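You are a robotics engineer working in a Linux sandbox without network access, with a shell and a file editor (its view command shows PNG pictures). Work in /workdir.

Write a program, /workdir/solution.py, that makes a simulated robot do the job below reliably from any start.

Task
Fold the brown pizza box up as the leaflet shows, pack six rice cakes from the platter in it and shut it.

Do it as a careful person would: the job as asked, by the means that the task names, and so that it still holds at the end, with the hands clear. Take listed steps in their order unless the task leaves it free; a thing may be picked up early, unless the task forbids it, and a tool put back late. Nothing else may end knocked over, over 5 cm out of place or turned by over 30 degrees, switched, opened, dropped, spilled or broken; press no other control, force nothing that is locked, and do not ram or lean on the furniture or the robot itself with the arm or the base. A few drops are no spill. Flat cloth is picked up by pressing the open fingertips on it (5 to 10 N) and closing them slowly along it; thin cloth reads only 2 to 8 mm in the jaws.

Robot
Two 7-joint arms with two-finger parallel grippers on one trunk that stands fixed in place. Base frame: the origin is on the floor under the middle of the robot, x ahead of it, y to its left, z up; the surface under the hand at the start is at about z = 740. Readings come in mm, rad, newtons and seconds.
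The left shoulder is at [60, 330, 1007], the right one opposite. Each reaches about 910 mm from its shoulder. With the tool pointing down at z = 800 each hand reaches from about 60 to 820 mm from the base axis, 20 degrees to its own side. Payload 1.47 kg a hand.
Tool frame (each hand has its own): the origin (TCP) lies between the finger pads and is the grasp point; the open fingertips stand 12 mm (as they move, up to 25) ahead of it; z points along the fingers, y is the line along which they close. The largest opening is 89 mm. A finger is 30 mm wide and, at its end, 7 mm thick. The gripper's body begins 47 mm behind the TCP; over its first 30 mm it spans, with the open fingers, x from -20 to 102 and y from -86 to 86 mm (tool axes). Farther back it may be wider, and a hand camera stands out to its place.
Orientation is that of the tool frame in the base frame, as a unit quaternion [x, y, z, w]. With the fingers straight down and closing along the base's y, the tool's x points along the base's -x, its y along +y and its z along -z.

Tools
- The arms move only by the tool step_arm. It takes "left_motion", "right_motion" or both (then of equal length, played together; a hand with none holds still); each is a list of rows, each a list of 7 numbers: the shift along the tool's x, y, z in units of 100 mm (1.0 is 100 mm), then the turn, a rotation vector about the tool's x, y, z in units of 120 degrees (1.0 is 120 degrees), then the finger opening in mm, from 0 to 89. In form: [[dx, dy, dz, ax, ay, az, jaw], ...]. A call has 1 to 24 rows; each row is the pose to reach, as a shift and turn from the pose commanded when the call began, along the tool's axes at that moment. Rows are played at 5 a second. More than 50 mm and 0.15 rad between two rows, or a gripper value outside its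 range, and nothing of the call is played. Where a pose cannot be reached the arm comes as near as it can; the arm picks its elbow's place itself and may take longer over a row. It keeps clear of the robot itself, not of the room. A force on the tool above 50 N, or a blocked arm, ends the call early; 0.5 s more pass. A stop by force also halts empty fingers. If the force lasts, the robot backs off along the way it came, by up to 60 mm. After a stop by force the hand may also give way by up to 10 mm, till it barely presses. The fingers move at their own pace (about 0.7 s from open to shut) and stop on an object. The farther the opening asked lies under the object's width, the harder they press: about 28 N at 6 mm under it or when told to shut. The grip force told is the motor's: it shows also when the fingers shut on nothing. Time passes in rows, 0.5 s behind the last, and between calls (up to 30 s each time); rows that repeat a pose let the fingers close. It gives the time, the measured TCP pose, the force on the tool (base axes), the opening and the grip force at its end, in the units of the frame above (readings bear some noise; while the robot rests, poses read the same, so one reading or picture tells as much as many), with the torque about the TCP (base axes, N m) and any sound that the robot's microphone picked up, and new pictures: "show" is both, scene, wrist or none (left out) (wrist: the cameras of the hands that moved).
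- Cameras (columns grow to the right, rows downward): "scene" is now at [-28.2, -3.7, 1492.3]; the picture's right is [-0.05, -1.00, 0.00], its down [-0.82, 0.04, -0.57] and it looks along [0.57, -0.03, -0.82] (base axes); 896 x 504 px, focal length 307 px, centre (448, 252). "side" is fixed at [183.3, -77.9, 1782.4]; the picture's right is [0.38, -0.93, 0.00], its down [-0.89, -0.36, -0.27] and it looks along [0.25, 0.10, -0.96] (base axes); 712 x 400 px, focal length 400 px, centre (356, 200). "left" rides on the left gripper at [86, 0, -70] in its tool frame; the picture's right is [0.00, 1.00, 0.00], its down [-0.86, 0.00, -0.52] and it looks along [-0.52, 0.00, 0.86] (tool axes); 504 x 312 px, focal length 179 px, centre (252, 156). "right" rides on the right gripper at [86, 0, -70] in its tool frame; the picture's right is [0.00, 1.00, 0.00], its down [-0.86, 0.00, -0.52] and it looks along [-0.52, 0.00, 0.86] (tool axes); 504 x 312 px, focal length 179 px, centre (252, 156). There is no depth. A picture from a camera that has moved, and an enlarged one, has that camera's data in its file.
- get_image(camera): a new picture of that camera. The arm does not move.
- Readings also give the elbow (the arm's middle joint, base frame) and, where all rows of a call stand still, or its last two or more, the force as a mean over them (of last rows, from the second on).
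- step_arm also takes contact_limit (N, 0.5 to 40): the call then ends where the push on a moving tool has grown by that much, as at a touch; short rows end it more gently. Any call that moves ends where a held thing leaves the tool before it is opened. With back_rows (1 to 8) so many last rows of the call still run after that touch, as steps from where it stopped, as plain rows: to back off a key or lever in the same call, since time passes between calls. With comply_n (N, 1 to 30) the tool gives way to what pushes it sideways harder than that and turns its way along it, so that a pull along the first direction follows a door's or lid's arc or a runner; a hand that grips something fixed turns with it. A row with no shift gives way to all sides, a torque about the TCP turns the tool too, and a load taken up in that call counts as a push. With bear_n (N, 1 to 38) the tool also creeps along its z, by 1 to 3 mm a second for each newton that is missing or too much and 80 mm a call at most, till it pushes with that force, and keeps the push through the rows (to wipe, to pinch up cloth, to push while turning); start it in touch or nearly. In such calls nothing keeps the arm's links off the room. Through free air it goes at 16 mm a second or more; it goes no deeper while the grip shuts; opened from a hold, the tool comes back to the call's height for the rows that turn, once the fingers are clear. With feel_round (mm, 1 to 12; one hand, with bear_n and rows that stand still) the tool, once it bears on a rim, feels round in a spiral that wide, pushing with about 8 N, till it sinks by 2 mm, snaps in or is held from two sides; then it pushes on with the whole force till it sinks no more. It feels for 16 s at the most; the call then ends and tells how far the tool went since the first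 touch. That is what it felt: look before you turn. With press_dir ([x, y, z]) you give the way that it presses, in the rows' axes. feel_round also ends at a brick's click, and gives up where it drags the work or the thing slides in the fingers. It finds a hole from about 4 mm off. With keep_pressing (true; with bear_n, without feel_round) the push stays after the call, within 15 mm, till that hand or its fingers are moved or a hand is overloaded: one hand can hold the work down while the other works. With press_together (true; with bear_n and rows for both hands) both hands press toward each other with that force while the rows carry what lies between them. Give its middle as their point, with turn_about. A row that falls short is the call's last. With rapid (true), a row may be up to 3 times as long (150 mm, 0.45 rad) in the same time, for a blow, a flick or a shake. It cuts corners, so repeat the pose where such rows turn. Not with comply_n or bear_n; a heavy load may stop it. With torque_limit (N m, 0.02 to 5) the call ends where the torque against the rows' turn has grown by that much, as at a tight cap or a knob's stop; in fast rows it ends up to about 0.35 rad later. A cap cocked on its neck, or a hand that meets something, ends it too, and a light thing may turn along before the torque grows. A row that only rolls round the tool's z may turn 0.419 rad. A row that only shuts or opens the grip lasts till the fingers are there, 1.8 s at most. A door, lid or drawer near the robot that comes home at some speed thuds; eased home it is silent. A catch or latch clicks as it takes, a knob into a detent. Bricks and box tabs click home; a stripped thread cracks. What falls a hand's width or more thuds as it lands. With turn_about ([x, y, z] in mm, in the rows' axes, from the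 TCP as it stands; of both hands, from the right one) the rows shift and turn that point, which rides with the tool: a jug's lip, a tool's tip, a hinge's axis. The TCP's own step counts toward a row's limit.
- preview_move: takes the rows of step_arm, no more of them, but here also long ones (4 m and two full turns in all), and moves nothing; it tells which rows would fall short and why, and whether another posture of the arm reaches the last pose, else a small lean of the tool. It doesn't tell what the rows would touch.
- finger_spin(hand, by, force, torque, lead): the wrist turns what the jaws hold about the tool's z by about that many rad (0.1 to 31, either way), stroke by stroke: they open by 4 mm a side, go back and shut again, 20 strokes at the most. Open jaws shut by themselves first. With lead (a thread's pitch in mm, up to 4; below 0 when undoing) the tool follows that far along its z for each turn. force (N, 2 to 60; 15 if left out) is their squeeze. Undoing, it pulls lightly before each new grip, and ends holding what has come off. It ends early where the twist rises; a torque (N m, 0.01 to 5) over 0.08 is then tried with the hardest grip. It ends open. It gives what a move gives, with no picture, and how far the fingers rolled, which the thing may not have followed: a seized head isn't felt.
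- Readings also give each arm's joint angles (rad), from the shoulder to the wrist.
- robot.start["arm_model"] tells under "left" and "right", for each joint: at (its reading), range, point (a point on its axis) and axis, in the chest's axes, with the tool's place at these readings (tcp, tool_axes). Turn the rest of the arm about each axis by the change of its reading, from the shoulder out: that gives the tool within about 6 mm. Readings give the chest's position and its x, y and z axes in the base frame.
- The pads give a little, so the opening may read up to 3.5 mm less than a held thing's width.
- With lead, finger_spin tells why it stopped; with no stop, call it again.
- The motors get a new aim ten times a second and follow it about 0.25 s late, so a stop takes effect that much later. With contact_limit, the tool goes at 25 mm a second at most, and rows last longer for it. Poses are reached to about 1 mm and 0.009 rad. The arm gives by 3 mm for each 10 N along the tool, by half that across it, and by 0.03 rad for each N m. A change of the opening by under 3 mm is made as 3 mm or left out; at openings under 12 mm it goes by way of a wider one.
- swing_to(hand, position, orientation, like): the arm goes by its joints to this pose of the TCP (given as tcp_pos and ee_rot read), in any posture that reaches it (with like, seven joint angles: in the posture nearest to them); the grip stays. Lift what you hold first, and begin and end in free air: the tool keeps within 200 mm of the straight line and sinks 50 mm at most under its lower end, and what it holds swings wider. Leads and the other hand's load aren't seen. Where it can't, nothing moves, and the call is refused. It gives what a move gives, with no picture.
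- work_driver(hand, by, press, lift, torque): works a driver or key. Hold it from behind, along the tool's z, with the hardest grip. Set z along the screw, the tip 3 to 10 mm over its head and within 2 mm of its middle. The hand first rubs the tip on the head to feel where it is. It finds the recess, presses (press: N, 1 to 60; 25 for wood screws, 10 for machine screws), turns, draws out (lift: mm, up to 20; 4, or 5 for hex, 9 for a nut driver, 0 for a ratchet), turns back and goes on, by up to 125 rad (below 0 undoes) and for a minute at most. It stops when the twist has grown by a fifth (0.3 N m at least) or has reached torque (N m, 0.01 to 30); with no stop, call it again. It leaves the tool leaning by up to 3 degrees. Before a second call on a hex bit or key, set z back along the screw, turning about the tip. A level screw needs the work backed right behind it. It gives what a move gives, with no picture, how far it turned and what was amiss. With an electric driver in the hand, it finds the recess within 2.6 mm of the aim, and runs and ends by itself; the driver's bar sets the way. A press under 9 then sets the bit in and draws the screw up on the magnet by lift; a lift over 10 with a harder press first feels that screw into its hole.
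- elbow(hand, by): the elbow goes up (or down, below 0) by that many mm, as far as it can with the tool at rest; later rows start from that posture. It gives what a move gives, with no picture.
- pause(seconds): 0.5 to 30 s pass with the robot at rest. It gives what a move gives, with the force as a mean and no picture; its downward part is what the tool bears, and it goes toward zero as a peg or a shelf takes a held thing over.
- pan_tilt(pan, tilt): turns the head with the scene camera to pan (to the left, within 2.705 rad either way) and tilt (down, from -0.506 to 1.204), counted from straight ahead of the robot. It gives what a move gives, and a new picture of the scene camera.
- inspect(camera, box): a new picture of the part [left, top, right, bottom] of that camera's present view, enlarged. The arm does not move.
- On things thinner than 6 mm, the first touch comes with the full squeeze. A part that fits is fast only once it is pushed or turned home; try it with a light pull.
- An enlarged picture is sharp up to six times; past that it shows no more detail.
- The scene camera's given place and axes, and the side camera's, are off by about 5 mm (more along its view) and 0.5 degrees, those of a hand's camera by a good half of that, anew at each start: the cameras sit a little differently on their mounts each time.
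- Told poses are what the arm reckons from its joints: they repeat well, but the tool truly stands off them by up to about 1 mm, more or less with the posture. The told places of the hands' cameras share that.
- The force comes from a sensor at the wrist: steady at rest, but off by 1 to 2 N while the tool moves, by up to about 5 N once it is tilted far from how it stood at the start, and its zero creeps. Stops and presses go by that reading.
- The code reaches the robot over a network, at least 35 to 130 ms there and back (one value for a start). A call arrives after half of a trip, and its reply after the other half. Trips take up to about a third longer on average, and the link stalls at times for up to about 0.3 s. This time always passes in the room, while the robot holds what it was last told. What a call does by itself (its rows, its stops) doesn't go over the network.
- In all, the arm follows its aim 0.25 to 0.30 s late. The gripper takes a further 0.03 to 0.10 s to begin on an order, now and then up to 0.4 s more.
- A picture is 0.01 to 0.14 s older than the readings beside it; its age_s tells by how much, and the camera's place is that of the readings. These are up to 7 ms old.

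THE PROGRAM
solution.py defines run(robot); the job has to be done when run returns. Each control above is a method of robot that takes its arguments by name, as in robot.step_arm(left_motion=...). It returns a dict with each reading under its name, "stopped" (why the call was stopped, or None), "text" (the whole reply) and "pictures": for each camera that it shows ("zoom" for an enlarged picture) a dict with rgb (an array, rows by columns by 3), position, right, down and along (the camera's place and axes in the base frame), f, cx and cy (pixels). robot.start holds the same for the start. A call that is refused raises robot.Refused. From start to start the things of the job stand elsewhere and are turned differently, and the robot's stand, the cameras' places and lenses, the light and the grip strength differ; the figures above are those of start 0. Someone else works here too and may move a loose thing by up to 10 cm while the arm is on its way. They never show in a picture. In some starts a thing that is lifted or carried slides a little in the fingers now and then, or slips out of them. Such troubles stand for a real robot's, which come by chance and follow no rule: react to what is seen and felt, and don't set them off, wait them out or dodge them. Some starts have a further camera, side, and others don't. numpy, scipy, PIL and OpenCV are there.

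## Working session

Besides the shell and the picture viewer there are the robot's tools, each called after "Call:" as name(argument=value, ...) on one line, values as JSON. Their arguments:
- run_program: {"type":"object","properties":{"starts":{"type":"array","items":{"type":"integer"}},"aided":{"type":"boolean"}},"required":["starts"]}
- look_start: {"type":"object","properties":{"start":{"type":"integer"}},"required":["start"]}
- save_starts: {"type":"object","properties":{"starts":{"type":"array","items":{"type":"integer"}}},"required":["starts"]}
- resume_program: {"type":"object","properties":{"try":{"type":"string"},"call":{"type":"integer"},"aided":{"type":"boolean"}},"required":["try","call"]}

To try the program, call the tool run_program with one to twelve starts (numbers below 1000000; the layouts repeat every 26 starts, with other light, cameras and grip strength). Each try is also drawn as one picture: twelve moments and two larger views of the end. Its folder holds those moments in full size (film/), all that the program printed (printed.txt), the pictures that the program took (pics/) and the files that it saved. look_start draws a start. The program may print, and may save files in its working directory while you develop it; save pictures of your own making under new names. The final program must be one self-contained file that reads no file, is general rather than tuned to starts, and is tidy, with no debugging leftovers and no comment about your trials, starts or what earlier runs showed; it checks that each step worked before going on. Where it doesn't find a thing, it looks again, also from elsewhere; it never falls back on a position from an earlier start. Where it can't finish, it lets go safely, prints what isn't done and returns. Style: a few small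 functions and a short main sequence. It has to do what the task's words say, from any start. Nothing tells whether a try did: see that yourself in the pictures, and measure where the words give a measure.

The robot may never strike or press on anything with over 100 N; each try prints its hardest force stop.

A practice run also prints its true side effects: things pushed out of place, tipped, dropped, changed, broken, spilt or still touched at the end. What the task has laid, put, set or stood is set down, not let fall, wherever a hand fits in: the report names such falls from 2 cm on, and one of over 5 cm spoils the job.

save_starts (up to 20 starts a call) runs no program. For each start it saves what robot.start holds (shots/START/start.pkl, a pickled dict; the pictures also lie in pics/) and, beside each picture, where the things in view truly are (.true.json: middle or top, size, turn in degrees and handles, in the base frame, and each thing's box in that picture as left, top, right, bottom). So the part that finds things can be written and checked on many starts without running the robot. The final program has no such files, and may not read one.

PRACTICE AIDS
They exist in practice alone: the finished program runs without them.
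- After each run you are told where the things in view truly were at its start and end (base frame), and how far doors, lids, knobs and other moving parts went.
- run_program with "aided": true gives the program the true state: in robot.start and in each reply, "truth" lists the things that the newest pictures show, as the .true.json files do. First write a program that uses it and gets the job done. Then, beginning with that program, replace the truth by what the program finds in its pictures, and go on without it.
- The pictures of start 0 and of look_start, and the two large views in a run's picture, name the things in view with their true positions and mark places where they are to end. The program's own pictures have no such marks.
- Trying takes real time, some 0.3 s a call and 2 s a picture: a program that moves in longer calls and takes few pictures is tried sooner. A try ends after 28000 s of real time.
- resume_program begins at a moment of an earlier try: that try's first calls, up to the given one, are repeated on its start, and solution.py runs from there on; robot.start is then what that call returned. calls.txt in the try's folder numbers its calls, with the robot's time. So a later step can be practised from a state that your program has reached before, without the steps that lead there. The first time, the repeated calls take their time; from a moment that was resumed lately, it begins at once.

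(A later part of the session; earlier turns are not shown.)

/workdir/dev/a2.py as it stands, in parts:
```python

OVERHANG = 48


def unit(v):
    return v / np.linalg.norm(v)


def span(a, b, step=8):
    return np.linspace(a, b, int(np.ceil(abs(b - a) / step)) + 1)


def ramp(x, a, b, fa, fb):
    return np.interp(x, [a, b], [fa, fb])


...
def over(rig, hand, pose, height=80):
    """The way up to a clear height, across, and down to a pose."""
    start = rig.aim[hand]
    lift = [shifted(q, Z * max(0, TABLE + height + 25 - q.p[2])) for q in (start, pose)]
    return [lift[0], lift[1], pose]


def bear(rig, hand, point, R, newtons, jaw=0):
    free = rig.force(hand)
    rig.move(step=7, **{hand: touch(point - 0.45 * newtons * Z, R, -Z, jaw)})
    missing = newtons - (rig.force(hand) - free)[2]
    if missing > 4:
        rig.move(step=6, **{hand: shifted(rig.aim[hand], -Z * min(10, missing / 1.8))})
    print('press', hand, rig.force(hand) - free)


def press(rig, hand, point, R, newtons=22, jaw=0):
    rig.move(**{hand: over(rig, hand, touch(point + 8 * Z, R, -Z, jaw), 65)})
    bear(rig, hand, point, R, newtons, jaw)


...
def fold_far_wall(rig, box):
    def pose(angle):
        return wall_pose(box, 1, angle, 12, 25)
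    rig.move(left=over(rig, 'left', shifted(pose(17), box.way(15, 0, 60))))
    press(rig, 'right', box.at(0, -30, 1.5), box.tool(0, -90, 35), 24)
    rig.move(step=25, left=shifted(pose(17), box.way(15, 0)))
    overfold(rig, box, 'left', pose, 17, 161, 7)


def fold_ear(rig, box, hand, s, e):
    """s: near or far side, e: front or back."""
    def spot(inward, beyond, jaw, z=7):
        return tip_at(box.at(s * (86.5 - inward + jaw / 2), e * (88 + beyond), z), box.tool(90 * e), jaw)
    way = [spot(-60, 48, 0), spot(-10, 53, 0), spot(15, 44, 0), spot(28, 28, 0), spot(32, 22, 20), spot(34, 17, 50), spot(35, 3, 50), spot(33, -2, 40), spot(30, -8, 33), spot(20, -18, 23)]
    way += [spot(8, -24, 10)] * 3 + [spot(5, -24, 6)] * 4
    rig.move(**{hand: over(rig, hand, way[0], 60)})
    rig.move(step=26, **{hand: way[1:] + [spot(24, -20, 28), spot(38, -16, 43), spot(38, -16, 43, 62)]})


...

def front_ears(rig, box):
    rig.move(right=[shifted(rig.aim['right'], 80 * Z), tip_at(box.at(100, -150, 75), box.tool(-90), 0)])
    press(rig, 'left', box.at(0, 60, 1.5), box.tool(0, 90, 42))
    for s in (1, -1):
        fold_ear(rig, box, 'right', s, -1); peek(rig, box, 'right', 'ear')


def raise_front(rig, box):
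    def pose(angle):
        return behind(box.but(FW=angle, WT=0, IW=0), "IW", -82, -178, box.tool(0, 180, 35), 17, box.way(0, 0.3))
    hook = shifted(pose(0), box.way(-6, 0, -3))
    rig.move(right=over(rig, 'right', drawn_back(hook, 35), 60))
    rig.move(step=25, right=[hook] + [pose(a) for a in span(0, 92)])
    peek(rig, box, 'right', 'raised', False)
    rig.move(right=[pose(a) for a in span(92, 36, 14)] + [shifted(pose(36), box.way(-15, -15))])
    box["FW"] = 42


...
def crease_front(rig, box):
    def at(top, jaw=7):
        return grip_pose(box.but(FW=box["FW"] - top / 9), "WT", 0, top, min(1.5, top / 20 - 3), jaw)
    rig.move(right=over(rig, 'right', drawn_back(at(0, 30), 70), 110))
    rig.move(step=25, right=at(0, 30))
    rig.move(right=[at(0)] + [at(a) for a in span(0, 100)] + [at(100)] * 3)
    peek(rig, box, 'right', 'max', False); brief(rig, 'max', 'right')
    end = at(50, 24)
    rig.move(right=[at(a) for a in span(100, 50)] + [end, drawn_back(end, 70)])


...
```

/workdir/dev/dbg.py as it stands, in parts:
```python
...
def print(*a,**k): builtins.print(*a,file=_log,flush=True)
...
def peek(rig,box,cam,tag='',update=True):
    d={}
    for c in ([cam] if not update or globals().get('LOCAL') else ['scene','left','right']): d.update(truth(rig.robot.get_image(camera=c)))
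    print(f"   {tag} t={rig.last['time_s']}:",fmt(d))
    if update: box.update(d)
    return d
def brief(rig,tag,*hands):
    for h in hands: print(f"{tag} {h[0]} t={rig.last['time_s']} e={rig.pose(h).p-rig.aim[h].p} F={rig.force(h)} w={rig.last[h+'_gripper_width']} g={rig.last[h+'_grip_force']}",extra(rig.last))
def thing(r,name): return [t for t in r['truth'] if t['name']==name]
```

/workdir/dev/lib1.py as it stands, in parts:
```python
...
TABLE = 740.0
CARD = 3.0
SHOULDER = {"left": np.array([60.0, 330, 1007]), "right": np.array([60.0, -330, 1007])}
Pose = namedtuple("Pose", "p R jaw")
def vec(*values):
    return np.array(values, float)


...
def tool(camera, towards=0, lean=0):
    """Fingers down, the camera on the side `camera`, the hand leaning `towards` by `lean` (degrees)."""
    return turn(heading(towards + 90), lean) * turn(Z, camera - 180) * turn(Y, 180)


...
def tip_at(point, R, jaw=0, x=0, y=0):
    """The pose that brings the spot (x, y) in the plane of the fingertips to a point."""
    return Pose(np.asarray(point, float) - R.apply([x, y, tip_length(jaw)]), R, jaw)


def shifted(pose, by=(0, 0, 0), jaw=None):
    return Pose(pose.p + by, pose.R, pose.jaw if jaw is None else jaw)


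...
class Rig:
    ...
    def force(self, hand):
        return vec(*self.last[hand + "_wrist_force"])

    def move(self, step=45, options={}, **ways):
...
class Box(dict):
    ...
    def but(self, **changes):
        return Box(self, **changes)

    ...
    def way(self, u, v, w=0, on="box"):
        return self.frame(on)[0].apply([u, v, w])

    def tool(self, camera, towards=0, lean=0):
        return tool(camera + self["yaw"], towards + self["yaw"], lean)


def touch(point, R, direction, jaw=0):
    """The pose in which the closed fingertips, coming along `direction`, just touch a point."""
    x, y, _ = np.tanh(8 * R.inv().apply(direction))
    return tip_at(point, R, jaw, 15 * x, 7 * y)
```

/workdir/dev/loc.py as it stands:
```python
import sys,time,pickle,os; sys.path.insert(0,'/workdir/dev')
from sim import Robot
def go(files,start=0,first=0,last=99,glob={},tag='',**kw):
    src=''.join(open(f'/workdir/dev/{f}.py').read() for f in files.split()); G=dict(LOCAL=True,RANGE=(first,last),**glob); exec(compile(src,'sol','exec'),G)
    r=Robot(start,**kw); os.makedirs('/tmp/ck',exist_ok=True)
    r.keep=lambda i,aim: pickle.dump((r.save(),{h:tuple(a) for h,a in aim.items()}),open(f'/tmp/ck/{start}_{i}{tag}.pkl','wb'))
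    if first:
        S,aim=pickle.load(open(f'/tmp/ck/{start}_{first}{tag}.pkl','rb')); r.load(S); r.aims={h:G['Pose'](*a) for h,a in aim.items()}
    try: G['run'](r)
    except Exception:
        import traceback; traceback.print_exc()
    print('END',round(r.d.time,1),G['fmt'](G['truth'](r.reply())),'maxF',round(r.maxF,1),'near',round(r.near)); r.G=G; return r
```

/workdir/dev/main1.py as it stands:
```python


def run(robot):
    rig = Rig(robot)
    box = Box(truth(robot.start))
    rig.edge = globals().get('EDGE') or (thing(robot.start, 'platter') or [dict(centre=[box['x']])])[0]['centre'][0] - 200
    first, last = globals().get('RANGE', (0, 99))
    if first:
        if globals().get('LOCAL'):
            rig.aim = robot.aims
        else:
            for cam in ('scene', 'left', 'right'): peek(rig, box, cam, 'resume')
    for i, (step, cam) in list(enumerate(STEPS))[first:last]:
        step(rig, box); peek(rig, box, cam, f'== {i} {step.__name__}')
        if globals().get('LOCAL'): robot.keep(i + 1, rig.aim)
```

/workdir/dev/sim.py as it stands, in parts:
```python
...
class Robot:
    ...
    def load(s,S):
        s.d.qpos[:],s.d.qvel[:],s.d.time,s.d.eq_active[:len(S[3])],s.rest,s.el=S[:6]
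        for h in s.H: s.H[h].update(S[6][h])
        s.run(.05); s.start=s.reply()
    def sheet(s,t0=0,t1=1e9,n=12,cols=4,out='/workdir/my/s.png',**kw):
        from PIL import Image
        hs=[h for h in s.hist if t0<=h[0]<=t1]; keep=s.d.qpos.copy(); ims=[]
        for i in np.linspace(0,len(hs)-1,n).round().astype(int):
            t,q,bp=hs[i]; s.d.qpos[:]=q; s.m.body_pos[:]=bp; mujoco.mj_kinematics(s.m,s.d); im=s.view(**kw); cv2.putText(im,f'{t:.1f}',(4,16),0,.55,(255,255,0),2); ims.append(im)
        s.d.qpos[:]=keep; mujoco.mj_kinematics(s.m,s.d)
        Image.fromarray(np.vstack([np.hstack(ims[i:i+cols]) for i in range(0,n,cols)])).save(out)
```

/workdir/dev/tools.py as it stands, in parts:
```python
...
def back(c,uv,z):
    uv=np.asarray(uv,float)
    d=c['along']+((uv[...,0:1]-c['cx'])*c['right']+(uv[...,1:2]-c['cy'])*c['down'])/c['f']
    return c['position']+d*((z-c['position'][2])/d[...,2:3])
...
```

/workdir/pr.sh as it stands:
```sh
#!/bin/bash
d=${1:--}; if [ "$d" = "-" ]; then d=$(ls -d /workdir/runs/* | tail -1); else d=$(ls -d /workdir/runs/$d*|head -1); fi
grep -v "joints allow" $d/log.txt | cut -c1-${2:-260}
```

```bash
cd /workdir/dev; python3 - <<'E'
s=open('a2.py').read()
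s=s.replace('''    rig.move(step=7, **{hand: touch(point - 0.45 * newtons * Z, R, -Z, jaw)})
''','''    outward = unit((point - SHOULDER[hand]) * [1, 1, 0])
    rig.move(step=7, **{hand: [touch(point, R, -Z, jaw), touch(point - newtons * (0.45 * Z + SIDEWAYS * outward), R, -Z, jaw)]})
''')
s=s.replace("OVERHANG = 48","OVERHANG = 48\nSIDEWAYS = 0 if globals().get('LOCAL') else 0.13")
s=s.replace('''def front_ears(rig, box):
''','''def shift_tray(rig, box, goal):
    def grip(b, z, jaw):
        return tip_at(b.at(-87, 20, z), b.tool(270), jaw)
    rig.move(left=shifted(rig.aim['left'], 30 * Z))
    rig.move(left=over(rig, 'left', grip(box, 15, 36), 60))
    rig.move(step=15, left=[grip(box, 15, 0)] * 2 + [grip(goal, 15, 0), grip(goal, 15, 26), grip(goal, 15, 26)])
    rig.move(left=grip(goal, 70, 26))
    box.update(goal)


def front_ears(rig, box):
    if box['x'] > rig.edge + 58:
        rig.move(right=shifted(rig.aim['right'], vec(0, -120, 60)))
        shift_tray(rig, box, box.but(x=rig.edge + OVERHANG - 2, yaw=0)); peek(rig, box, 'left', 'shifted')
''')
s=s.replace('''    end = at(50, 24)
''','''    if np.linalg.norm(rig.force('right')) < 2.5: raise RuntimeError('fork missed')
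    end = at(50, 24)
''')
open('a2.py','w').write(s)
E
python3 - <<'E'
import sys; sys.path.insert(0,'/workdir/dev')
from loc import *
import pickle
S,aim=pickle.load(open('/tmp/ck/2_5.pkl','rb'))
r=Robot(2); a=r.m.joint('box').qposadr[0]; S[0][a]+=.016
pickle.dump((S,aim),open('/tmp/ck/2_5x.pkl','wb'))
r=go('lib1 dbg a2 main1',2,5,10,tag='x')
E
```

```text
  [sim 81.9] left UNREACHABLE by 0 mm 7 deg at [434. 167. 845.] q=[ 0.4 -0.   0.   2.4  0.   0.7  3. ]
  [sim 84.1] left UNREACHABLE by 0 mm 48 deg at [435. 141. 829.] q=[ 1.9  1.6 -1.8  2.3  1.5  1.7  3. ]
  [sim 87.4] left UNREACHABLE by 0 mm 73 deg at [409. 135. 809.] q=[ 1.9  1.6 -1.7  2.4  1.5  1.7  3. ]
   shifted t=88.3: x=505 y=115 yaw=0.3 nS=82 fS=84 nBE=92 fBE=92
  [sim 91.8] left UNREACHABLE by 0 mm 72 deg at [409. 135. 836.] q=[ 1.9  1.8 -1.9  2.3  1.5  1.9  3. ]
  [sim 93.0] left UNREACHABLE by 1 mm 102 deg at [457. 161. 833.] q=[ 1.5  1.4 -1.7  2.2  1.5  1.9  3. ]
press left [-0.   0.5 23.2]
   ear t=103.4: x=503 y=116 yaw=-0.5 nS=82 fS=84 fFE=92 nBE=92 fBE=92
   ear t=111.0: x=505 y=116 yaw=0.5 nS=82 fS=84 nFE=92 fFE=92 nBE=92 fBE=92
   == 5 front_ears t=111.0: x=505 y=116 yaw=0.5 nS=82 fS=84 nFE=92 fFE=92 nBE=92 fBE=92
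   raised t=118.3: x=511 y=117 yaw=3.5 nS=82 fS=84 nFE=92 fFE=92 nBE=92 fBE=92 FW=91 WT=3
   == 6 raise_front t=120.1: x=510 y=117 yaw=3.6 nS=82 fS=84 nFE=92 fFE=92 nBE=92 fBE=92 FW=42
   max t=128.4: x=510 y=117 yaw=3.6 nS=82 fS=84 nFE=92 fFE=92 nBE=92 fBE=92 FW=32 WT=84 IW=12
max r t=128.4 e=[-0.1 -0.1  3.1] F=[-0.  -0.4  7.7] w=7.3 g=2.7 
   == 7 crease_front t=131.3: x=510 y=117 yaw=3.6 nS=82 fS=84 nFE=92 fFE=92 nBE=92 fBE=92 FW=39 WT=43
   roll t=135.5: x=510 y=117 yaw=3.6 nS=82 fS=84 nFE=92 fFE=92 nBE=92 fBE=92 FW=78 WT=62 IW=5
roll r t=135.5 e=[ 0.1 -1.1  0.6] F=[ 0.1 -2.4  1.4] w=54.9 g=0 
   roll t=136.9: x=510 y=117 yaw=3.6 nS=91 fS=91 nFE=109 fFE=106 nBE=92 fBE=92 FW=89 WT=90 IW=12
roll r t=136.9 e=[ 0.  -0.1  3.3] F=[ 0.  -0.3  8.1] w=44.1 g=0.9 
   roll t=138.2: x=510 y=117 yaw=3.6 nS=88 fS=88 nFE=90 fFE=90 nBE=92 fBE=92 FW=88 WT=87 IW=55
roll r t=138.2 e=[ 0.  -0.2  2.3] F=[ 0.  -0.5  5.5] w=36.2 g=2.2 
   roll t=139.2: x=510 y=118 yaw=3.6 nS=89 fS=89 nFE=89 fFE=89 nBE=92 fBE=92 FW=89 WT=91 IW=88
roll r t=139.2 e=[-0.   0.2  1.4] F=[-0.   0.6  3.5] w=10.4 g=3.8 ['sound: click']
click r t=140.3 e=[-0.   0.1  1.1] F=[-0.1  1.1  2.8] w=9.7 g=24 
   == 8 roll_front t=140.3: x=510 y=118 yaw=3.6 nS=88 fS=89 nFE=90 fFE=90 nBE=92 fBE=92 FW=89 WT=91 IW=90
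  [sim 140.4] left UNREACHABLE by 1 mm 130 deg at [503. 199. 786.] q=[ 1.   0.7 -1.1  2.2  1.5  1.4  3. ]
open r t=144.6 e=[ 0.   0.  -0.4] F=[0. 0. 0.] w=26.0 g=0 
   == 9 place_tray t=144.6: x=498 y=21 yaw=-0.0 nS=88 fS=88 nFE=89 fFE=89 nBE=92 fBE=92 FW=89 WT=90 IW=89
END 144.7 x=498 y=21 yaw=-0.0 nS=88 fS=88 nFE=89 fFE=89 nBE=92 fBE=92 FW=89 WT=90 IW=89 maxF 37.0 near 30
```

```bash
cd /workdir/dev; sed -i 's/b.tool(270), jaw)/b.tool(90), jaw)/' a2.py; python3 -c "
from loc import *
r=go('lib1 dbg a2 main1',2,5,6,tag='x')"
cd ..; (cat dev/lib1.py dev/dbg.py dev/a2.py; echo "RANGE=(5,16); EDGE=450"; cat dev/main1.py) > solution.py
```

```text
   shifted t=84.3: x=505 y=115 yaw=0.3 nS=82 fS=84 nBE=92 fBE=92
press left [-0.   0.5 23.2]
   ear t=99.4: x=503 y=116 yaw=-0.5 nS=82 fS=84 fFE=92 nBE=92 fBE=92
   ear t=107.0: x=505 y=116 yaw=0.4 nS=82 fS=84 nFE=92 fFE=92 nBE=92 fBE=92
   == 5 front_ears t=107.0: x=505 y=116 yaw=0.4 nS=82 fS=84 nFE=92 fFE=92 nBE=92 fBE=92
END 107.1 x=505 y=116 yaw=0.4 nS=82 fS=84 nFE=92 fFE=92 nBE=92 fBE=92 maxF 37.0 near 30
```

Call:
resume_program(try="017_start2", call=48, aided=true)

```text
start 2: the program crashed; ended at 148 s after 36 calls; force stops 1, the hardest at 50 N; side effects: gift box is still touched; picture: runs/019_start2/film.png
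truly, at the start (base frame, mm): brown pizza box middle [650.0, 116.0, 741.0], turned 0.0 degrees; rice cake middle [650.0, -168.0, 758.0], turned -94.0 degrees; brown pizza box inside top [650.0, 118.0, 743.0], turned 0.0 degrees; rice cake middle [725.0, -168.0, 758.0], turned -89.0 degrees; rice cake middle [575.0, -168.0, 758.0], turned -87.0 degrees; rice cake middle [575.0, -242.0, 758.0], turned -87.0 degrees; rice cake middle [650.0, -242.0, 758.0], turned -94.0 degrees; rice cake middle [725.0, -242.0, 758.0], turned -89.0 degrees; brown pizza box left side middle [538.0, 116.0, 741.0], turned to 0.0 degrees (shut 90.0, open 0.0); brown pizza box left back ear middle [539.0, 233.0, 741.0], turned to 0.0 degrees (shut 90.0, open 0.0); platter middle [650.0, -205.0, 746.0], turned -90.0 degrees; brown pizza box left front ear middle [538.0, -1.0, 741.0], turned to -0.0 degrees (shut 90.0, open 0.0); steel cup middle [430.0, -620.0, 779.0], turned 0.0 degrees; brown pizza box left lid wing middle [548.0, 348.0, 741.0], turned to 0.0 degrees (shut 90.0, open 0.0); brown pizza box back wall middle [650.0, 233.0, 741.0], turned to -0.0 degrees (shut 90.0, open 0.0); brown pizza box front wall middle [650.0, 0.0, 741.0], turned to -0.0 degrees (shut 90.0, open 0.0)
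truly, at the end (base frame, mm): brown pizza box middle [515.0, 126.0, 741.0], turned 10.0 degrees; rice cake middle [650.0, -168.0, 758.0], turned -94.0 degrees; brown pizza box inside top [515.0, 127.0, 743.0], turned 10.0 degrees; rice cake middle [725.0, -168.0, 758.0], turned -89.0 degrees; rice cake middle [575.0, -168.0, 758.0], turned -87.0 degrees; rice cake middle [575.0, -242.0, 758.0], turned -87.0 degrees; rice cake middle [650.0, -242.0, 758.0], turned -94.0 degrees; rice cake middle [725.0, -242.0, 758.0], turned -89.0 degrees; brown pizza box back wall middle [494.0, 241.0, 741.0], turned to 0.0 degrees (shut 90.0, open 0.0); brown pizza box left back ear middle [437.0, 203.0, 770.0], turned to 86.6 degrees (shut 90.0, open 0.0); brown pizza box right back ear middle [564.0, 226.0, 773.0], turned to 85.9 degrees (shut 90.0, open 0.0); brown pizza box left front ear middle [470.0, 28.0, 771.0], turned to 89.8 degrees (shut 90.0, open 0.0); brown pizza box left side middle [426.0, 110.0, 766.0], turned to 81.4 degrees (shut 90.0, open 0.0); brown pizza box right side middle [606.0, 142.0, 766.0], turned to 74.8 degrees (shut 90.0, open 0.0); brown pizza box inner wall middle [546.0, -45.0, 742.0], turned to -0.0 degrees (shut 90.0, open 0.0); brown pizza box wall top middle [541.0, -17.0, 742.0], turned to 0.0 degrees (shut 90.0, open 0.0)
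truly, parts that move: brown pizza box left side turns from 90 (shut) to 0 (open) degrees: 0 at the start, 0 to 81.5 on the way, 81.4 at the end; brown pizza box left back ear turns from 90 (shut) to 0 (open) degrees: 0 at the start, 0 to 86.7 on the way, 86.6 at the end; brown pizza box left front ear turns from 90 (shut) to 0 (open) degrees: -0 at the start, -0 to 89.8 on the way, 89.8 at the end; brown pizza box left lid wing turns from 90 (shut) to 0 (open) degrees: 0 at the start, 0 to 0 on the way, 0 at the end; brown pizza box back wall turns from 90 (shut) to 0 (open) degrees: -0 at the start, -0 to 0.1 on the way, 0 at the end; brown pizza box front wall turns from 90 (shut) to 0 (open) degrees: -0 at the start, -0 to -0 on the way, 0 at the end; brown pizza box right back ear turns from 90 (shut) to 0 (open) degrees: 86.2 at the start, 85.9 to 86.2 on the way, 85.9 at the end; brown pizza box right side turns from 90 (shut) to 0 (open) degrees: 84 at the start, 74.8 to 84 on the way, 74.8 at the end
Traceback (most recent call last):
  File "solution.py", line 503, in run
    step(rig, box); peek(rig, box, cam, f'== {i} {step.__name__}')
    ~~~~^^^^^^^^^^
  File "solution.py", line 342, in raise_front
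    rig.move(step=25, right=[hook] + [pose(a) for a in span(0, 92)])
    ~~~~~~~~^^^^^^^^^^^^^^^^^^^^^^^^^^^^^^^^^^^^^^^^^^^^^^^^^^^^^^^^
  File "solution.py", line 91, in move
    if stopped and ("passed its limit" in stopped or "force on" in stopped): raise RuntimeError(stopped)
                                                                             ^^^^^^^^^^^^^^^^^^^^^^^^^^^
RuntimeError: stopped in row 2 (right hand): the force on the tool passed its limit at 50 N (the readings are from after the stop); the commanded pose is now the measured one
```

```bash
cd /workdir; ./pr.sh
```

```text
   resume t=109.0: x=520 y=116 yaw=2.0 nFE=75 fBE=86 nBE=87 nS=81 fS=84
   resume t=109.0: x=520 y=116 yaw=2.0 nFE=75 fBE=86 nBE=87 nS=81 fS=84
   resume t=109.0: x=520 y=116 yaw=2.0 nFE=75 fBE=86 nBE=87 nS=81 fS=84
SHORT/STOP ['left'] None [array([ -3.8,   0.4, -10.6])] 
   shifted t=118.7: x=501 y=116 yaw=1.0 nS=82 nBE=87 nFE=75 fBE=86
press left [-6.5  0.8 25.6]
   ear t=134.7: x=515 y=128 yaw=10.0 fFE=77 nBE=87 fBE=86 nS=81 fS=75
   ear t=143.2: x=515 y=126 yaw=10.0 nFE=90 nBE=87 fBE=86 nS=81 fS=75
   == 5 front_ears t=143.2: x=515 y=126 yaw=10.0 nFE=90 nBE=87 fBE=86 nS=81 fS=75
SHORT/STOP ['right'] stopped in row 2 (right hand): the force on the tool passed its limit at 50 N (the readings are from after the stop); the commanded pose is now the measured one [array([-18.9, -92.7, -78.8])] ['stops so far: 1, the hardest at 50 N']
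```

```bash
cd /workdir; cat runs/019_start2/calls.txt | sed -n 1,100p | tr '\n' ';' | cut -c1-2500; ls runs/019_start2/film runs/019_start2/pics | grep -v json | tr '\n' ' '
```

```text
1 4.6 s swing_to;2 8.9 s swing_to;3 10.6 s step_arm;4 13.8 s step_arm;5 13.8 s get_image;6 16.1 s step_arm;7 17.3 s step_arm;8 18.1 s step_arm;9 21.3 s step_arm;10 24.3 s step_arm;11 27.9 s step_arm;12 29.4 s step_arm;13 29.4 s get_image;14 31.2 s step_arm;15 32.5 s step_arm;16 37.3 s step_arm;17 44.8 s pause;18 44.9 s get_image;19 47.1 s step_arm;20 47.1 s get_image;21 49.5 s step_arm;22 51.7 s step_arm;23 52.9 s step_arm;24 54.0 s step_arm;25 55.2 s step_arm;26 59.2 s step_arm;27 66.8 s pause;28 66.8 s get_image;29 69.2 s step_arm;30 69.2 s get_image;31 72.7 s step_arm;32 78.1 s step_arm;33 78.2 s get_image;34 80.6 s step_arm;35 85.2 s step_arm;36 85.2 s get_image;37 85.3 s get_image;38 88.8 s step_arm;39 93.2 s step_arm;40 94.5 s step_arm;41 95.3 s step_arm;42 97.0 s step_arm;43 102.0 s step_arm;44 102.1 s get_image;45 104.5 s step_arm;46 108.9 s step_arm;47 109.0 s get_image;48 109.0 s get_image;49 109.1 s get_image;50 109.2 s get_image;51 109.3 s get_image;52 109.3 s get_image;53 109.4 s get_image;54 109.5 s get_image;55 109.5 s get_image;56 109.6 s get_image;57 109.7 s get_image;58 111.1 s step_arm;59 111.9 s step_arm;60 115.3 s step_arm;61 117.7 s step_arm;62 118.7 s step_arm;63 118.8 s get_image;64 118.9 s get_image;65 119.0 s get_image;66 121.8 s step_arm;67 125.5 s step_arm;68 127.0 s step_arm;69 127.8 s step_arm;70 129.5 s step_arm;71 134.7 s step_arm;72 134.8 s get_image;73 134.9 s get_image;74 135.0 s get_image;75 137.2 s step_arm;76 143.2 s step_arm;77 143.3 s get_image;78 143.4 s get_image;79 143.4 s get_image;80 143.5 s get_image;81 143.6 s get_image;82 143.7 s get_image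;83 147.3 s step_arm;84 148.3 s step_arm;
runs/019_start2/film: 00_109s.png 01_109s.png 02_109s.png 03_110s.png 04_118s.png 05_119s.png 06_135s.png 07_135s.png 08_143s.png 09_143s.png 10_144s.png 11_148s.png  runs/019_start2/pics: 065_right.png 066_scene.png 067_left.png 068_right.png 069_scene.png 070_left.png 071_right.png 072_scene.png 073_left.png 074_right.png 081_scene.png 082_left.png 083_right.png 092_scene.png 093_left.png 094_right.png 098_scene.png 099_left.png 100_right.png 101_scene.png 102_left.png 103_right.png 
```

View /workdir/runs/019_start2/film.png

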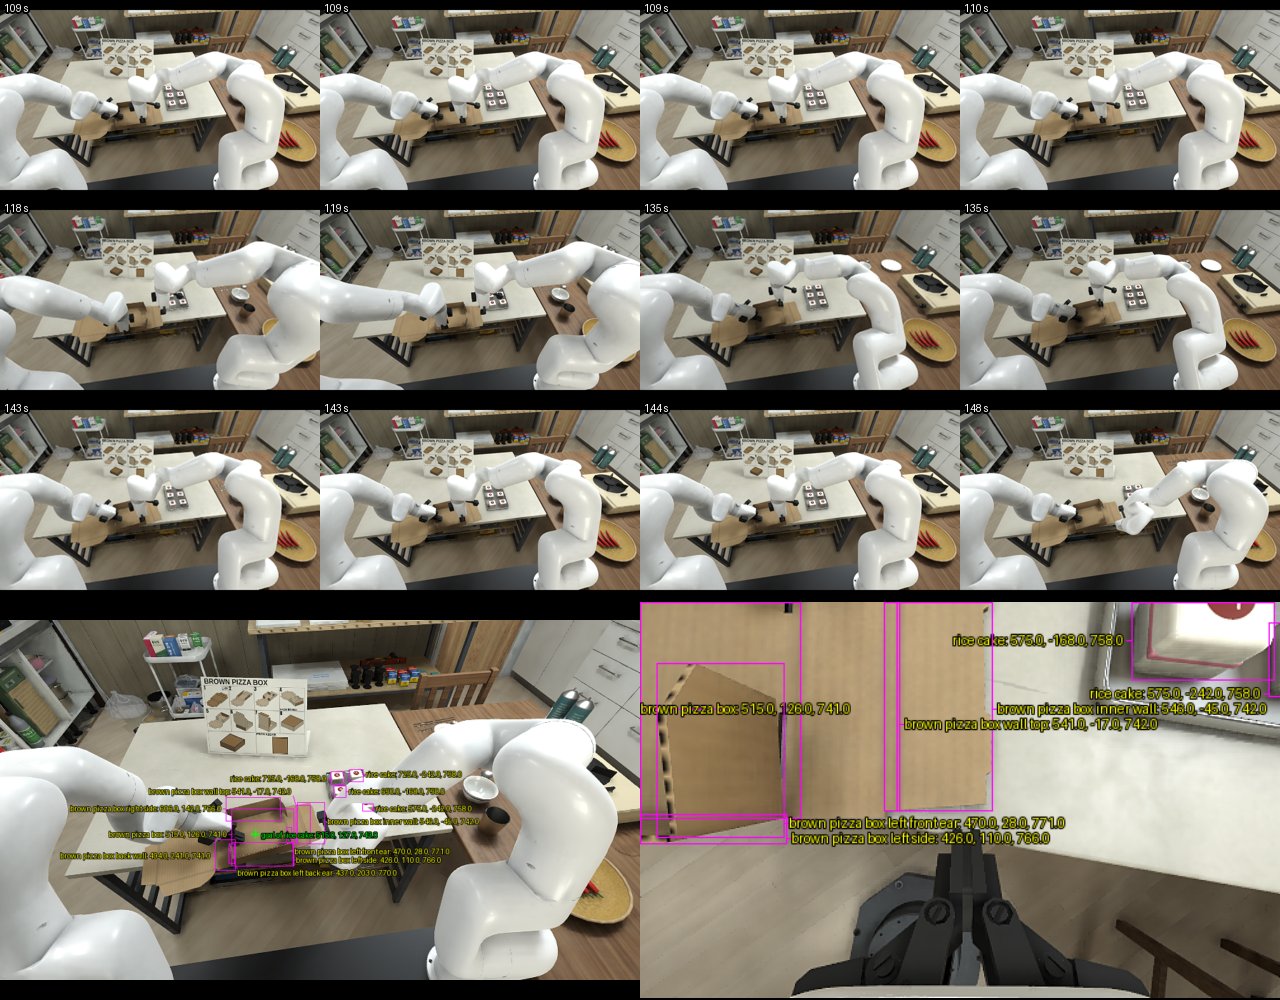

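```bash
cd /workdir/dev; python3 - <<'E'
s=open('a2.py').read()
a=s.index('def fold_ear'); b=s.index('def shift_tray')
s=s[:a]+'''def fold_ear(rig, box, hand, s, e, first):
    """s: near or far side, e: front or back."""
    wall = "nS" if s < 0 else "fS"
    name = wall[0] + ("FE" if e < 0 else "BE")

    def pose(angle):
        b = box.but(**{name: angle, wall: 88})
        R = box.tool(0, 90 + 90 * s, ramp(angle, 60, 130, 0, 12))
        return touch(b.at(99 * s, 130 * e, -CARD / 2, name), R, b.way(0, 0, 1, name))
    start = pose(-42)
    if first:
        rig.move(**{hand: over(rig, hand, start, 60)})
    else:
        rig.move(**{hand: [shifted(start, box.way(-110 * s, 42 * e)), shifted(start, box.way(-10 * s, 42 * e)), start]})
    rig.move(step=24, **{hand: [pose(a) for a in span(-42, EAR, 18)] + [pose(EAR)] * 4 + [pose(a) for a in span(EAR, 70, 22)]})


EAR = 173


def hover(rig, box, hand, v):
    side = 1 if hand == 'left' else -1
    rig.move(**{hand: [shifted(rig.aim[hand], Z * max(0, TABLE + 90 - rig.aim[hand].p[2])), Pose(box.at(30, v, 140), box.tool(0, 90 * side, 8), 0)]})


def back_ears(rig, box):
    for s in (1, -1):
        fold_ear(rig, box, 'left', s, 1, s > 0)
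    hover(rig, box, 'left', 110)


'''+s[b:]
a=s.index('def front_ears'); b=s.index('def raise_front')
s=s[:a]+'''def front_ears(rig, box):
    hover(rig, box, 'right', -130)
    if box['x'] > rig.edge + OVERHANG + 7 or abs(box['yaw']) > 2:
        shift_tray(rig, box, box.but(x=rig.edge + OVERHANG - 2, yaw=0)); peek(rig, box, 'right', 'shifted')
    press(rig, 'left', box.at(0, 45, 1.5), box.tool(0, 90, 38))
    peek(rig, box, 'right', 'held')
    for s in (1, -1):
        fold_ear(rig, box, 'right', s, -1, s > 0)
    hover(rig, box, 'right', -130)


'''+s[b:]
s=s.replace("box.at(0, -30, 1.5), box.tool(0, -90, 35), 24)","box.at(0, -35, 1.5), box.tool(0, -90, 38), 24)")
open('a2.py','w').write(s)
s=open('dbg.py').read()
s=s.replace("    if update: box.update(d)","""    if update:
        box.update(d)
        if globals().get('NOISE'):
            for k,sd in dict(x=1,y=1,yaw=.4,FW=2,BW=2).items(): box[k]+=NOISE*sd*np.clip(RNG.normal(),-1.7,1.7)""")
open('dbg.py','w').write(s)
E
time python3 -c "
from loc import *
r=go('lib1 dbg a2 main1',2,2,9)
r.sheet(61,80,15,5,az=140,el=50,dist=800,at=(510,160,780),size=(380,300))" | cut -c1-200 | grep -v "^grip\|^set"
```

```text
press left [-0.   0.5 25.7]
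   held t=39.7: x=510 y=116 yaw=0.4 nS=137 fS=19 nFE=-8 nBE=-9
max r t=39.7 e=[-6.5 -0.3  9. ] F=[-16.2  -0.7  22.4] w=-1.0 g=17.8 
   == 2 fold_near_wall t=42.0: x=510 y=116 yaw=0.5 nS=82 fS=19
press right [ 0.  -0.5 25.5]
   held t=60.0: x=506 y=116 yaw=0.9 nS=82 fS=139 fFE=-10 fBE=-11
max l t=60.0 e=[ 7.2  0.2 10.6] F=[18.   0.5 26.3] w=-1.0 g=17.8 
   == 3 fold_far_wall t=62.3: x=506 y=116 yaw=0.9 nS=82 fS=83
   == 4 back_ears t=79.7: x=506 y=116 yaw=1.0 nS=82 fS=84 nBE=-65 fBE=88
   shifted t=88.0: x=502 y=116 yaw=0.5 nS=82 fS=84 nBE=-65 fBE=88
press left [-0.   0.5 23.3]
   held t=93.0: x=502 y=116 yaw=0.5 nS=82 fS=84 nBE=-65 fBE=88
   == 5 front_ears t=110.6: x=502 y=116 yaw=0.5 nS=82 fS=84 nFE=-65 fFE=88 nBE=-65 fBE=88
   raised t=116.4: x=507 y=116 yaw=3.5 nS=82 fS=84 nFE=-65 fFE=93 nBE=-65 fBE=88 FW=91 WT=4 IW=2
   == 6 raise_front t=118.2: x=507 y=117 yaw=3.6 nS=82 fS=84 nFE=-65 fFE=88 nBE=-65 fBE=88 FW=43
   max t=126.5: x=507 y=116 yaw=3.6 nS=82 fS=84 nFE=-65 fFE=88 nBE=-65 fBE=88 FW=33 WT=84 IW=12
max r t=126.5 e=[-0.  -0.2  3. ] F=[-0.1 -0.3  7.7] w=7.3 g=2.7 
   == 7 crease_front t=129.4: x=507 y=116 yaw=3.6 nS=82 fS=84 nFE=-65 fFE=88 nBE=-65 fBE=88 FW=39 WT=43
   roll t=133.6: x=507 y=117 yaw=3.6 nS=82 fS=84 nFE=-65 fFE=88 nBE=-65 fBE=88 FW=78 WT=62 IW=5
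roll r t=133.6 e=[ 0.1 -1.1  0.6] F=[ 0.2 -2.3  1.5] w=54.9 g=0 
   roll t=135.1: x=507 y=117 yaw=3.6 nS=82 fS=91 nFE=-65 fFE=102 nBE=-65 fBE=88 FW=89 WT=91 IW=12
roll r t=135.1 e=[ 0.  -0.2  2.7] F=[ 0.1 -0.5  6.7] w=44.1 g=0.6 
   roll t=136.3: x=507 y=117 yaw=3.6 nS=82 fS=91 nFE=-65 fFE=89 nBE=-65 fBE=88 FW=89 WT=103 IW=37
roll r t=136.3 e=[0.  0.4 2.7] F=[-0.1  0.9  6.3] w=36.2 g=1.9 
   roll t=137.3: x=507 y=117 yaw=3.6 nS=82 fS=89 nFE=-65 fFE=89 nBE=-65 fBE=88 FW=89 WT=96 IW=84
roll r t=137.3 e=[-0.   0.1  1.4] F=[-0.   0.1  3.5] w=10.4 g=3.6 ['sound: click']
click r t=138.4 e=[-0.   0.   1.1] F=[0.  0.3 2.9] w=9.7 g=24 
   == 8 roll_front t=138.4: x=507 y=117 yaw=3.6 nS=82 fS=89 nFE=-65 fFE=89 nBE=-65 fBE=88 FW=89 WT=96 IW=84
END 138.5 x=507 y=117 yaw=3.6 nS=82 fS=89 nFE=-65 fFE=89 nBE=-65 fBE=88 FW=89 WT=96 IW=84 maxF 31.8 near 24
real	0m23.572s
user	0m23.278s
sys	0m0.187s
```

View /workdir/my/s.png

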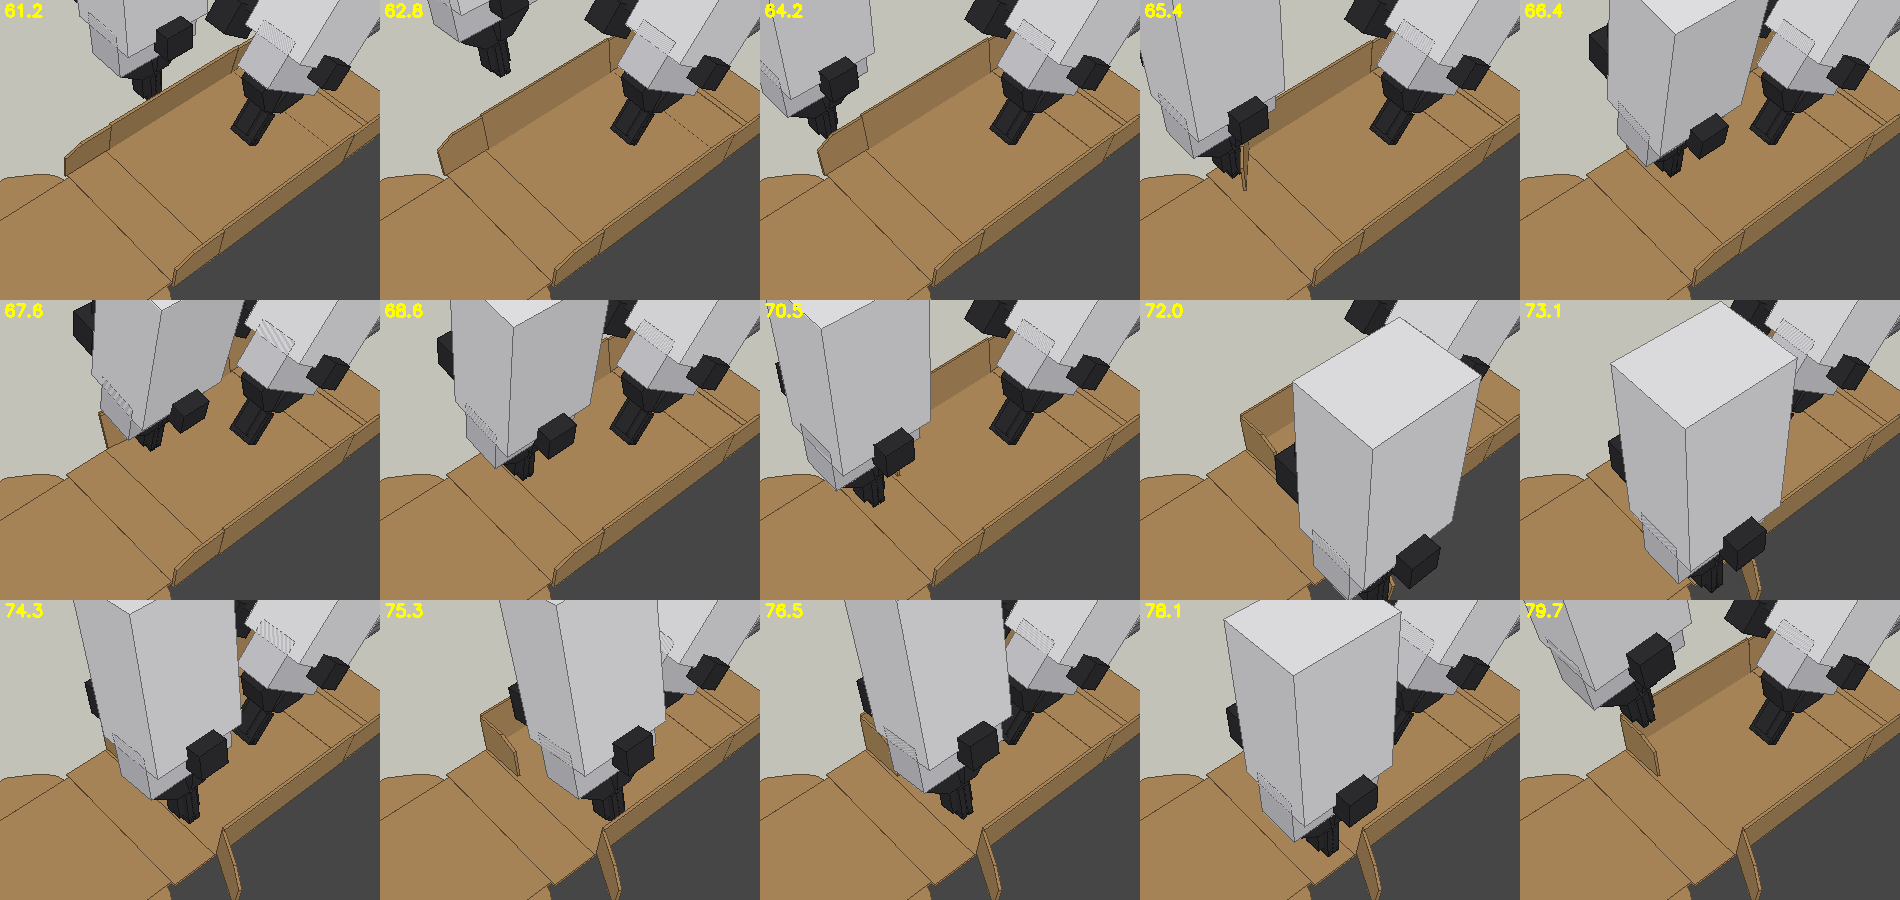

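```bash
cd /workdir/dev; python3 - <<'E'
s=open('a2.py').read()
a=s.index("    start = pose(-42)"); b=s.index("    rig.move(step=24, **{hand: [pose(a) for a in span(-42")
s=s[:a]+"    rig.move(**{hand: over(rig, hand, pose(-42), 65)})\n"+s[b:]
s=s.replace("s, e, first)","s, e)").replace(", s > 0)",")").replace("EAR = 173","EAR = 178")
open('a2.py','w').write(s)
E
cat > mc.py <<'E'
import sys,io,contextlib
from loc import *
import numpy as np
files=sys.argv[1]; noise=float(sys.argv[2])
for st in sys.argv[3:]:
    st=int(st); buf=io.StringIO()
    with contextlib.redirect_stdout(buf),contextlib.redirect_stderr(buf):
        r=go(files,st,0,99,glob=dict(NOISE=noise,RNG=np.random.default_rng(st)),seed=st)
    t=buf.getvalue(); open(f'/tmp/mc_{st}.txt','w').write(t)
    print('#####',st); print('\n'.join(l[:170] for l in t.split('\n') if l.startswith(('END','SHORT','Runtime','sim.Ref','KeyE','Value','Index','Type','Name')) or ('[sim' in l and 'hands 0 mm' not in l))[:1500],flush=True)
E
(python3 mc.py 'lib1 dbg a2 main1' 1.2 2 0 17 > /tmp/o1 &  python3 mc.py 'lib1 dbg a2 main1' 1.2 16 7 1 > /tmp/o2; wait); cat /tmp/o1 /tmp/o2
```

```text
##### 2
  [sim 187.9] hands 19 mm apart: leftt1 rightc0
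  [sim 196.7] hands 15 mm apart: leftc1 rightc0
END 269.4 x=488 y=16 yaw=-2.1 nS=89 fS=89 nFE=89 fFE=89 nBE=91 fBE=91 FW=89 WT=91 IW=88 BW=90 LID=90 nW=94 fW=93 FL=99 maxF 44.7 near 15
##### 0
  [sim 125.9] right UNREACHABLE by 28 mm 4 deg at [364.  -0. 792.] q=[ 3.  -1.5 -1.6  1.8 -1.4  2.1  1.7]
  [sim 126.1] right UNREACHABLE by 72 mm 9 deg at [364.   2. 790.] q=[ 3.  -1.5 -1.6  1.7 -1.4  2.2  1.7]
  [sim 151.2] leftcam touches FL 0.7 N
  [sim 196.1] hands 16 mm apart: leftc1 rightc0
END 268.7 x=343 y=12 yaw=-1.2 nS=89 fS=89 nFE=89 fFE=89 nBE=92 fBE=91 FW=89 WT=91 IW=88 BW=90 LID=90 nW=94 fW=94 FL=98 maxF 37.9 near 0
##### 17
  [sim 195.7] hands 16 mm apart: leftc1 rightc0
END 271.1 x=394 y=17 yaw=-1.5 nS=89 fS=89 nFE=89 fFE=89 nBE=92 fBE=91 FW=89 WT=92 IW=88 BW=90 LID=90 nW=94 fW=93 FL=99 maxF 43.7 near 16
##### 16
  [sim 118.7] hands 15 mm apart: leftbody rightbody
  [sim 120.1] hands 20 mm apart: leftbody rightbody
  [sim 143.2] leftcam touches FL 0.9 N
  [sim 187.7] hands 16 mm apart: leftc1 rightc0
END 265.3 x=343 y=16 yaw=-1.4 nS=89 fS=89 nFE=89 fFE=89 nBE=91 fBE=92 FW=89 WT=92 IW=88 BW=90 LID=90 nW=94 fW=93 FL=99 maxF 43.7 near 0
##### 7
  [sim 118.5] right UNREACHABLE by 5 mm 1 deg at [367.  -5. 791.] q=[ 3.  -1.4 -1.6  1.9 -1.4  2.   1.7]
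  [sim 120.3] right UNREACHABLE by 91 mm 12 deg at [367.  -1. 787.] q=[ 3.  -1.5 -1.6  1.6 -1.4  2.3  1.7]
  [sim 179.1] hands 20 mm apart: leftt1 rightc0
  [sim 187.9] hands 15 mm apart: leftc1 rightc0
END 260.8 x=341 y=11 yaw=-1.6 nS=89 fS=89 nFE=89 fFE=89 nBE=91 fBE=92 FW=89 WT=92 IW=88 BW=90 LID=90 nW=93 fW=93 FL=99 maxF 42.1 near 0
##### 1
  [sim 126.3] right UNREACHABLE by 4 mm 0 deg at [464.  -7. 790.] q=[ 3.  -1.4 -1.6  1.6 -1.5  2.   1.4]
  [sim 159.5] right UNREACHABLE by 13 mm 1 deg at [450. 235. 849.] q=[ 3.  -1.4 -1.7  1.6 -1.4  0.8  1.5]
  [sim 162.1] right UNREACHABLE by 61 mm 5 deg at [450. 258. 782.] q=[ 3.  -1.7 -1.6  1.6 -1.7  0.9  1.5]
  [sim 187.5] hands 19 mm apart: leftt1 rightc0
  [sim 196.3] hands 14 mm apart: leftc1 rightc0
  [sim 198.6] right UNREACHABLE by 64 mm 5 deg at [450. 260. 802.] q=[ 3.  -1.7 -1.6  1.6 -1.6  0.9  1.5]
END 269.0 x=445 y=17 yaw=-0.9 nS=89 fS=89 nFE=89 fFE=89 nBE=91 fBE=92 FW=89 WT=92 IW=88 BW=90 LID=90 nW=94 fW=93 FL=99 maxF 43.7 near 0
```

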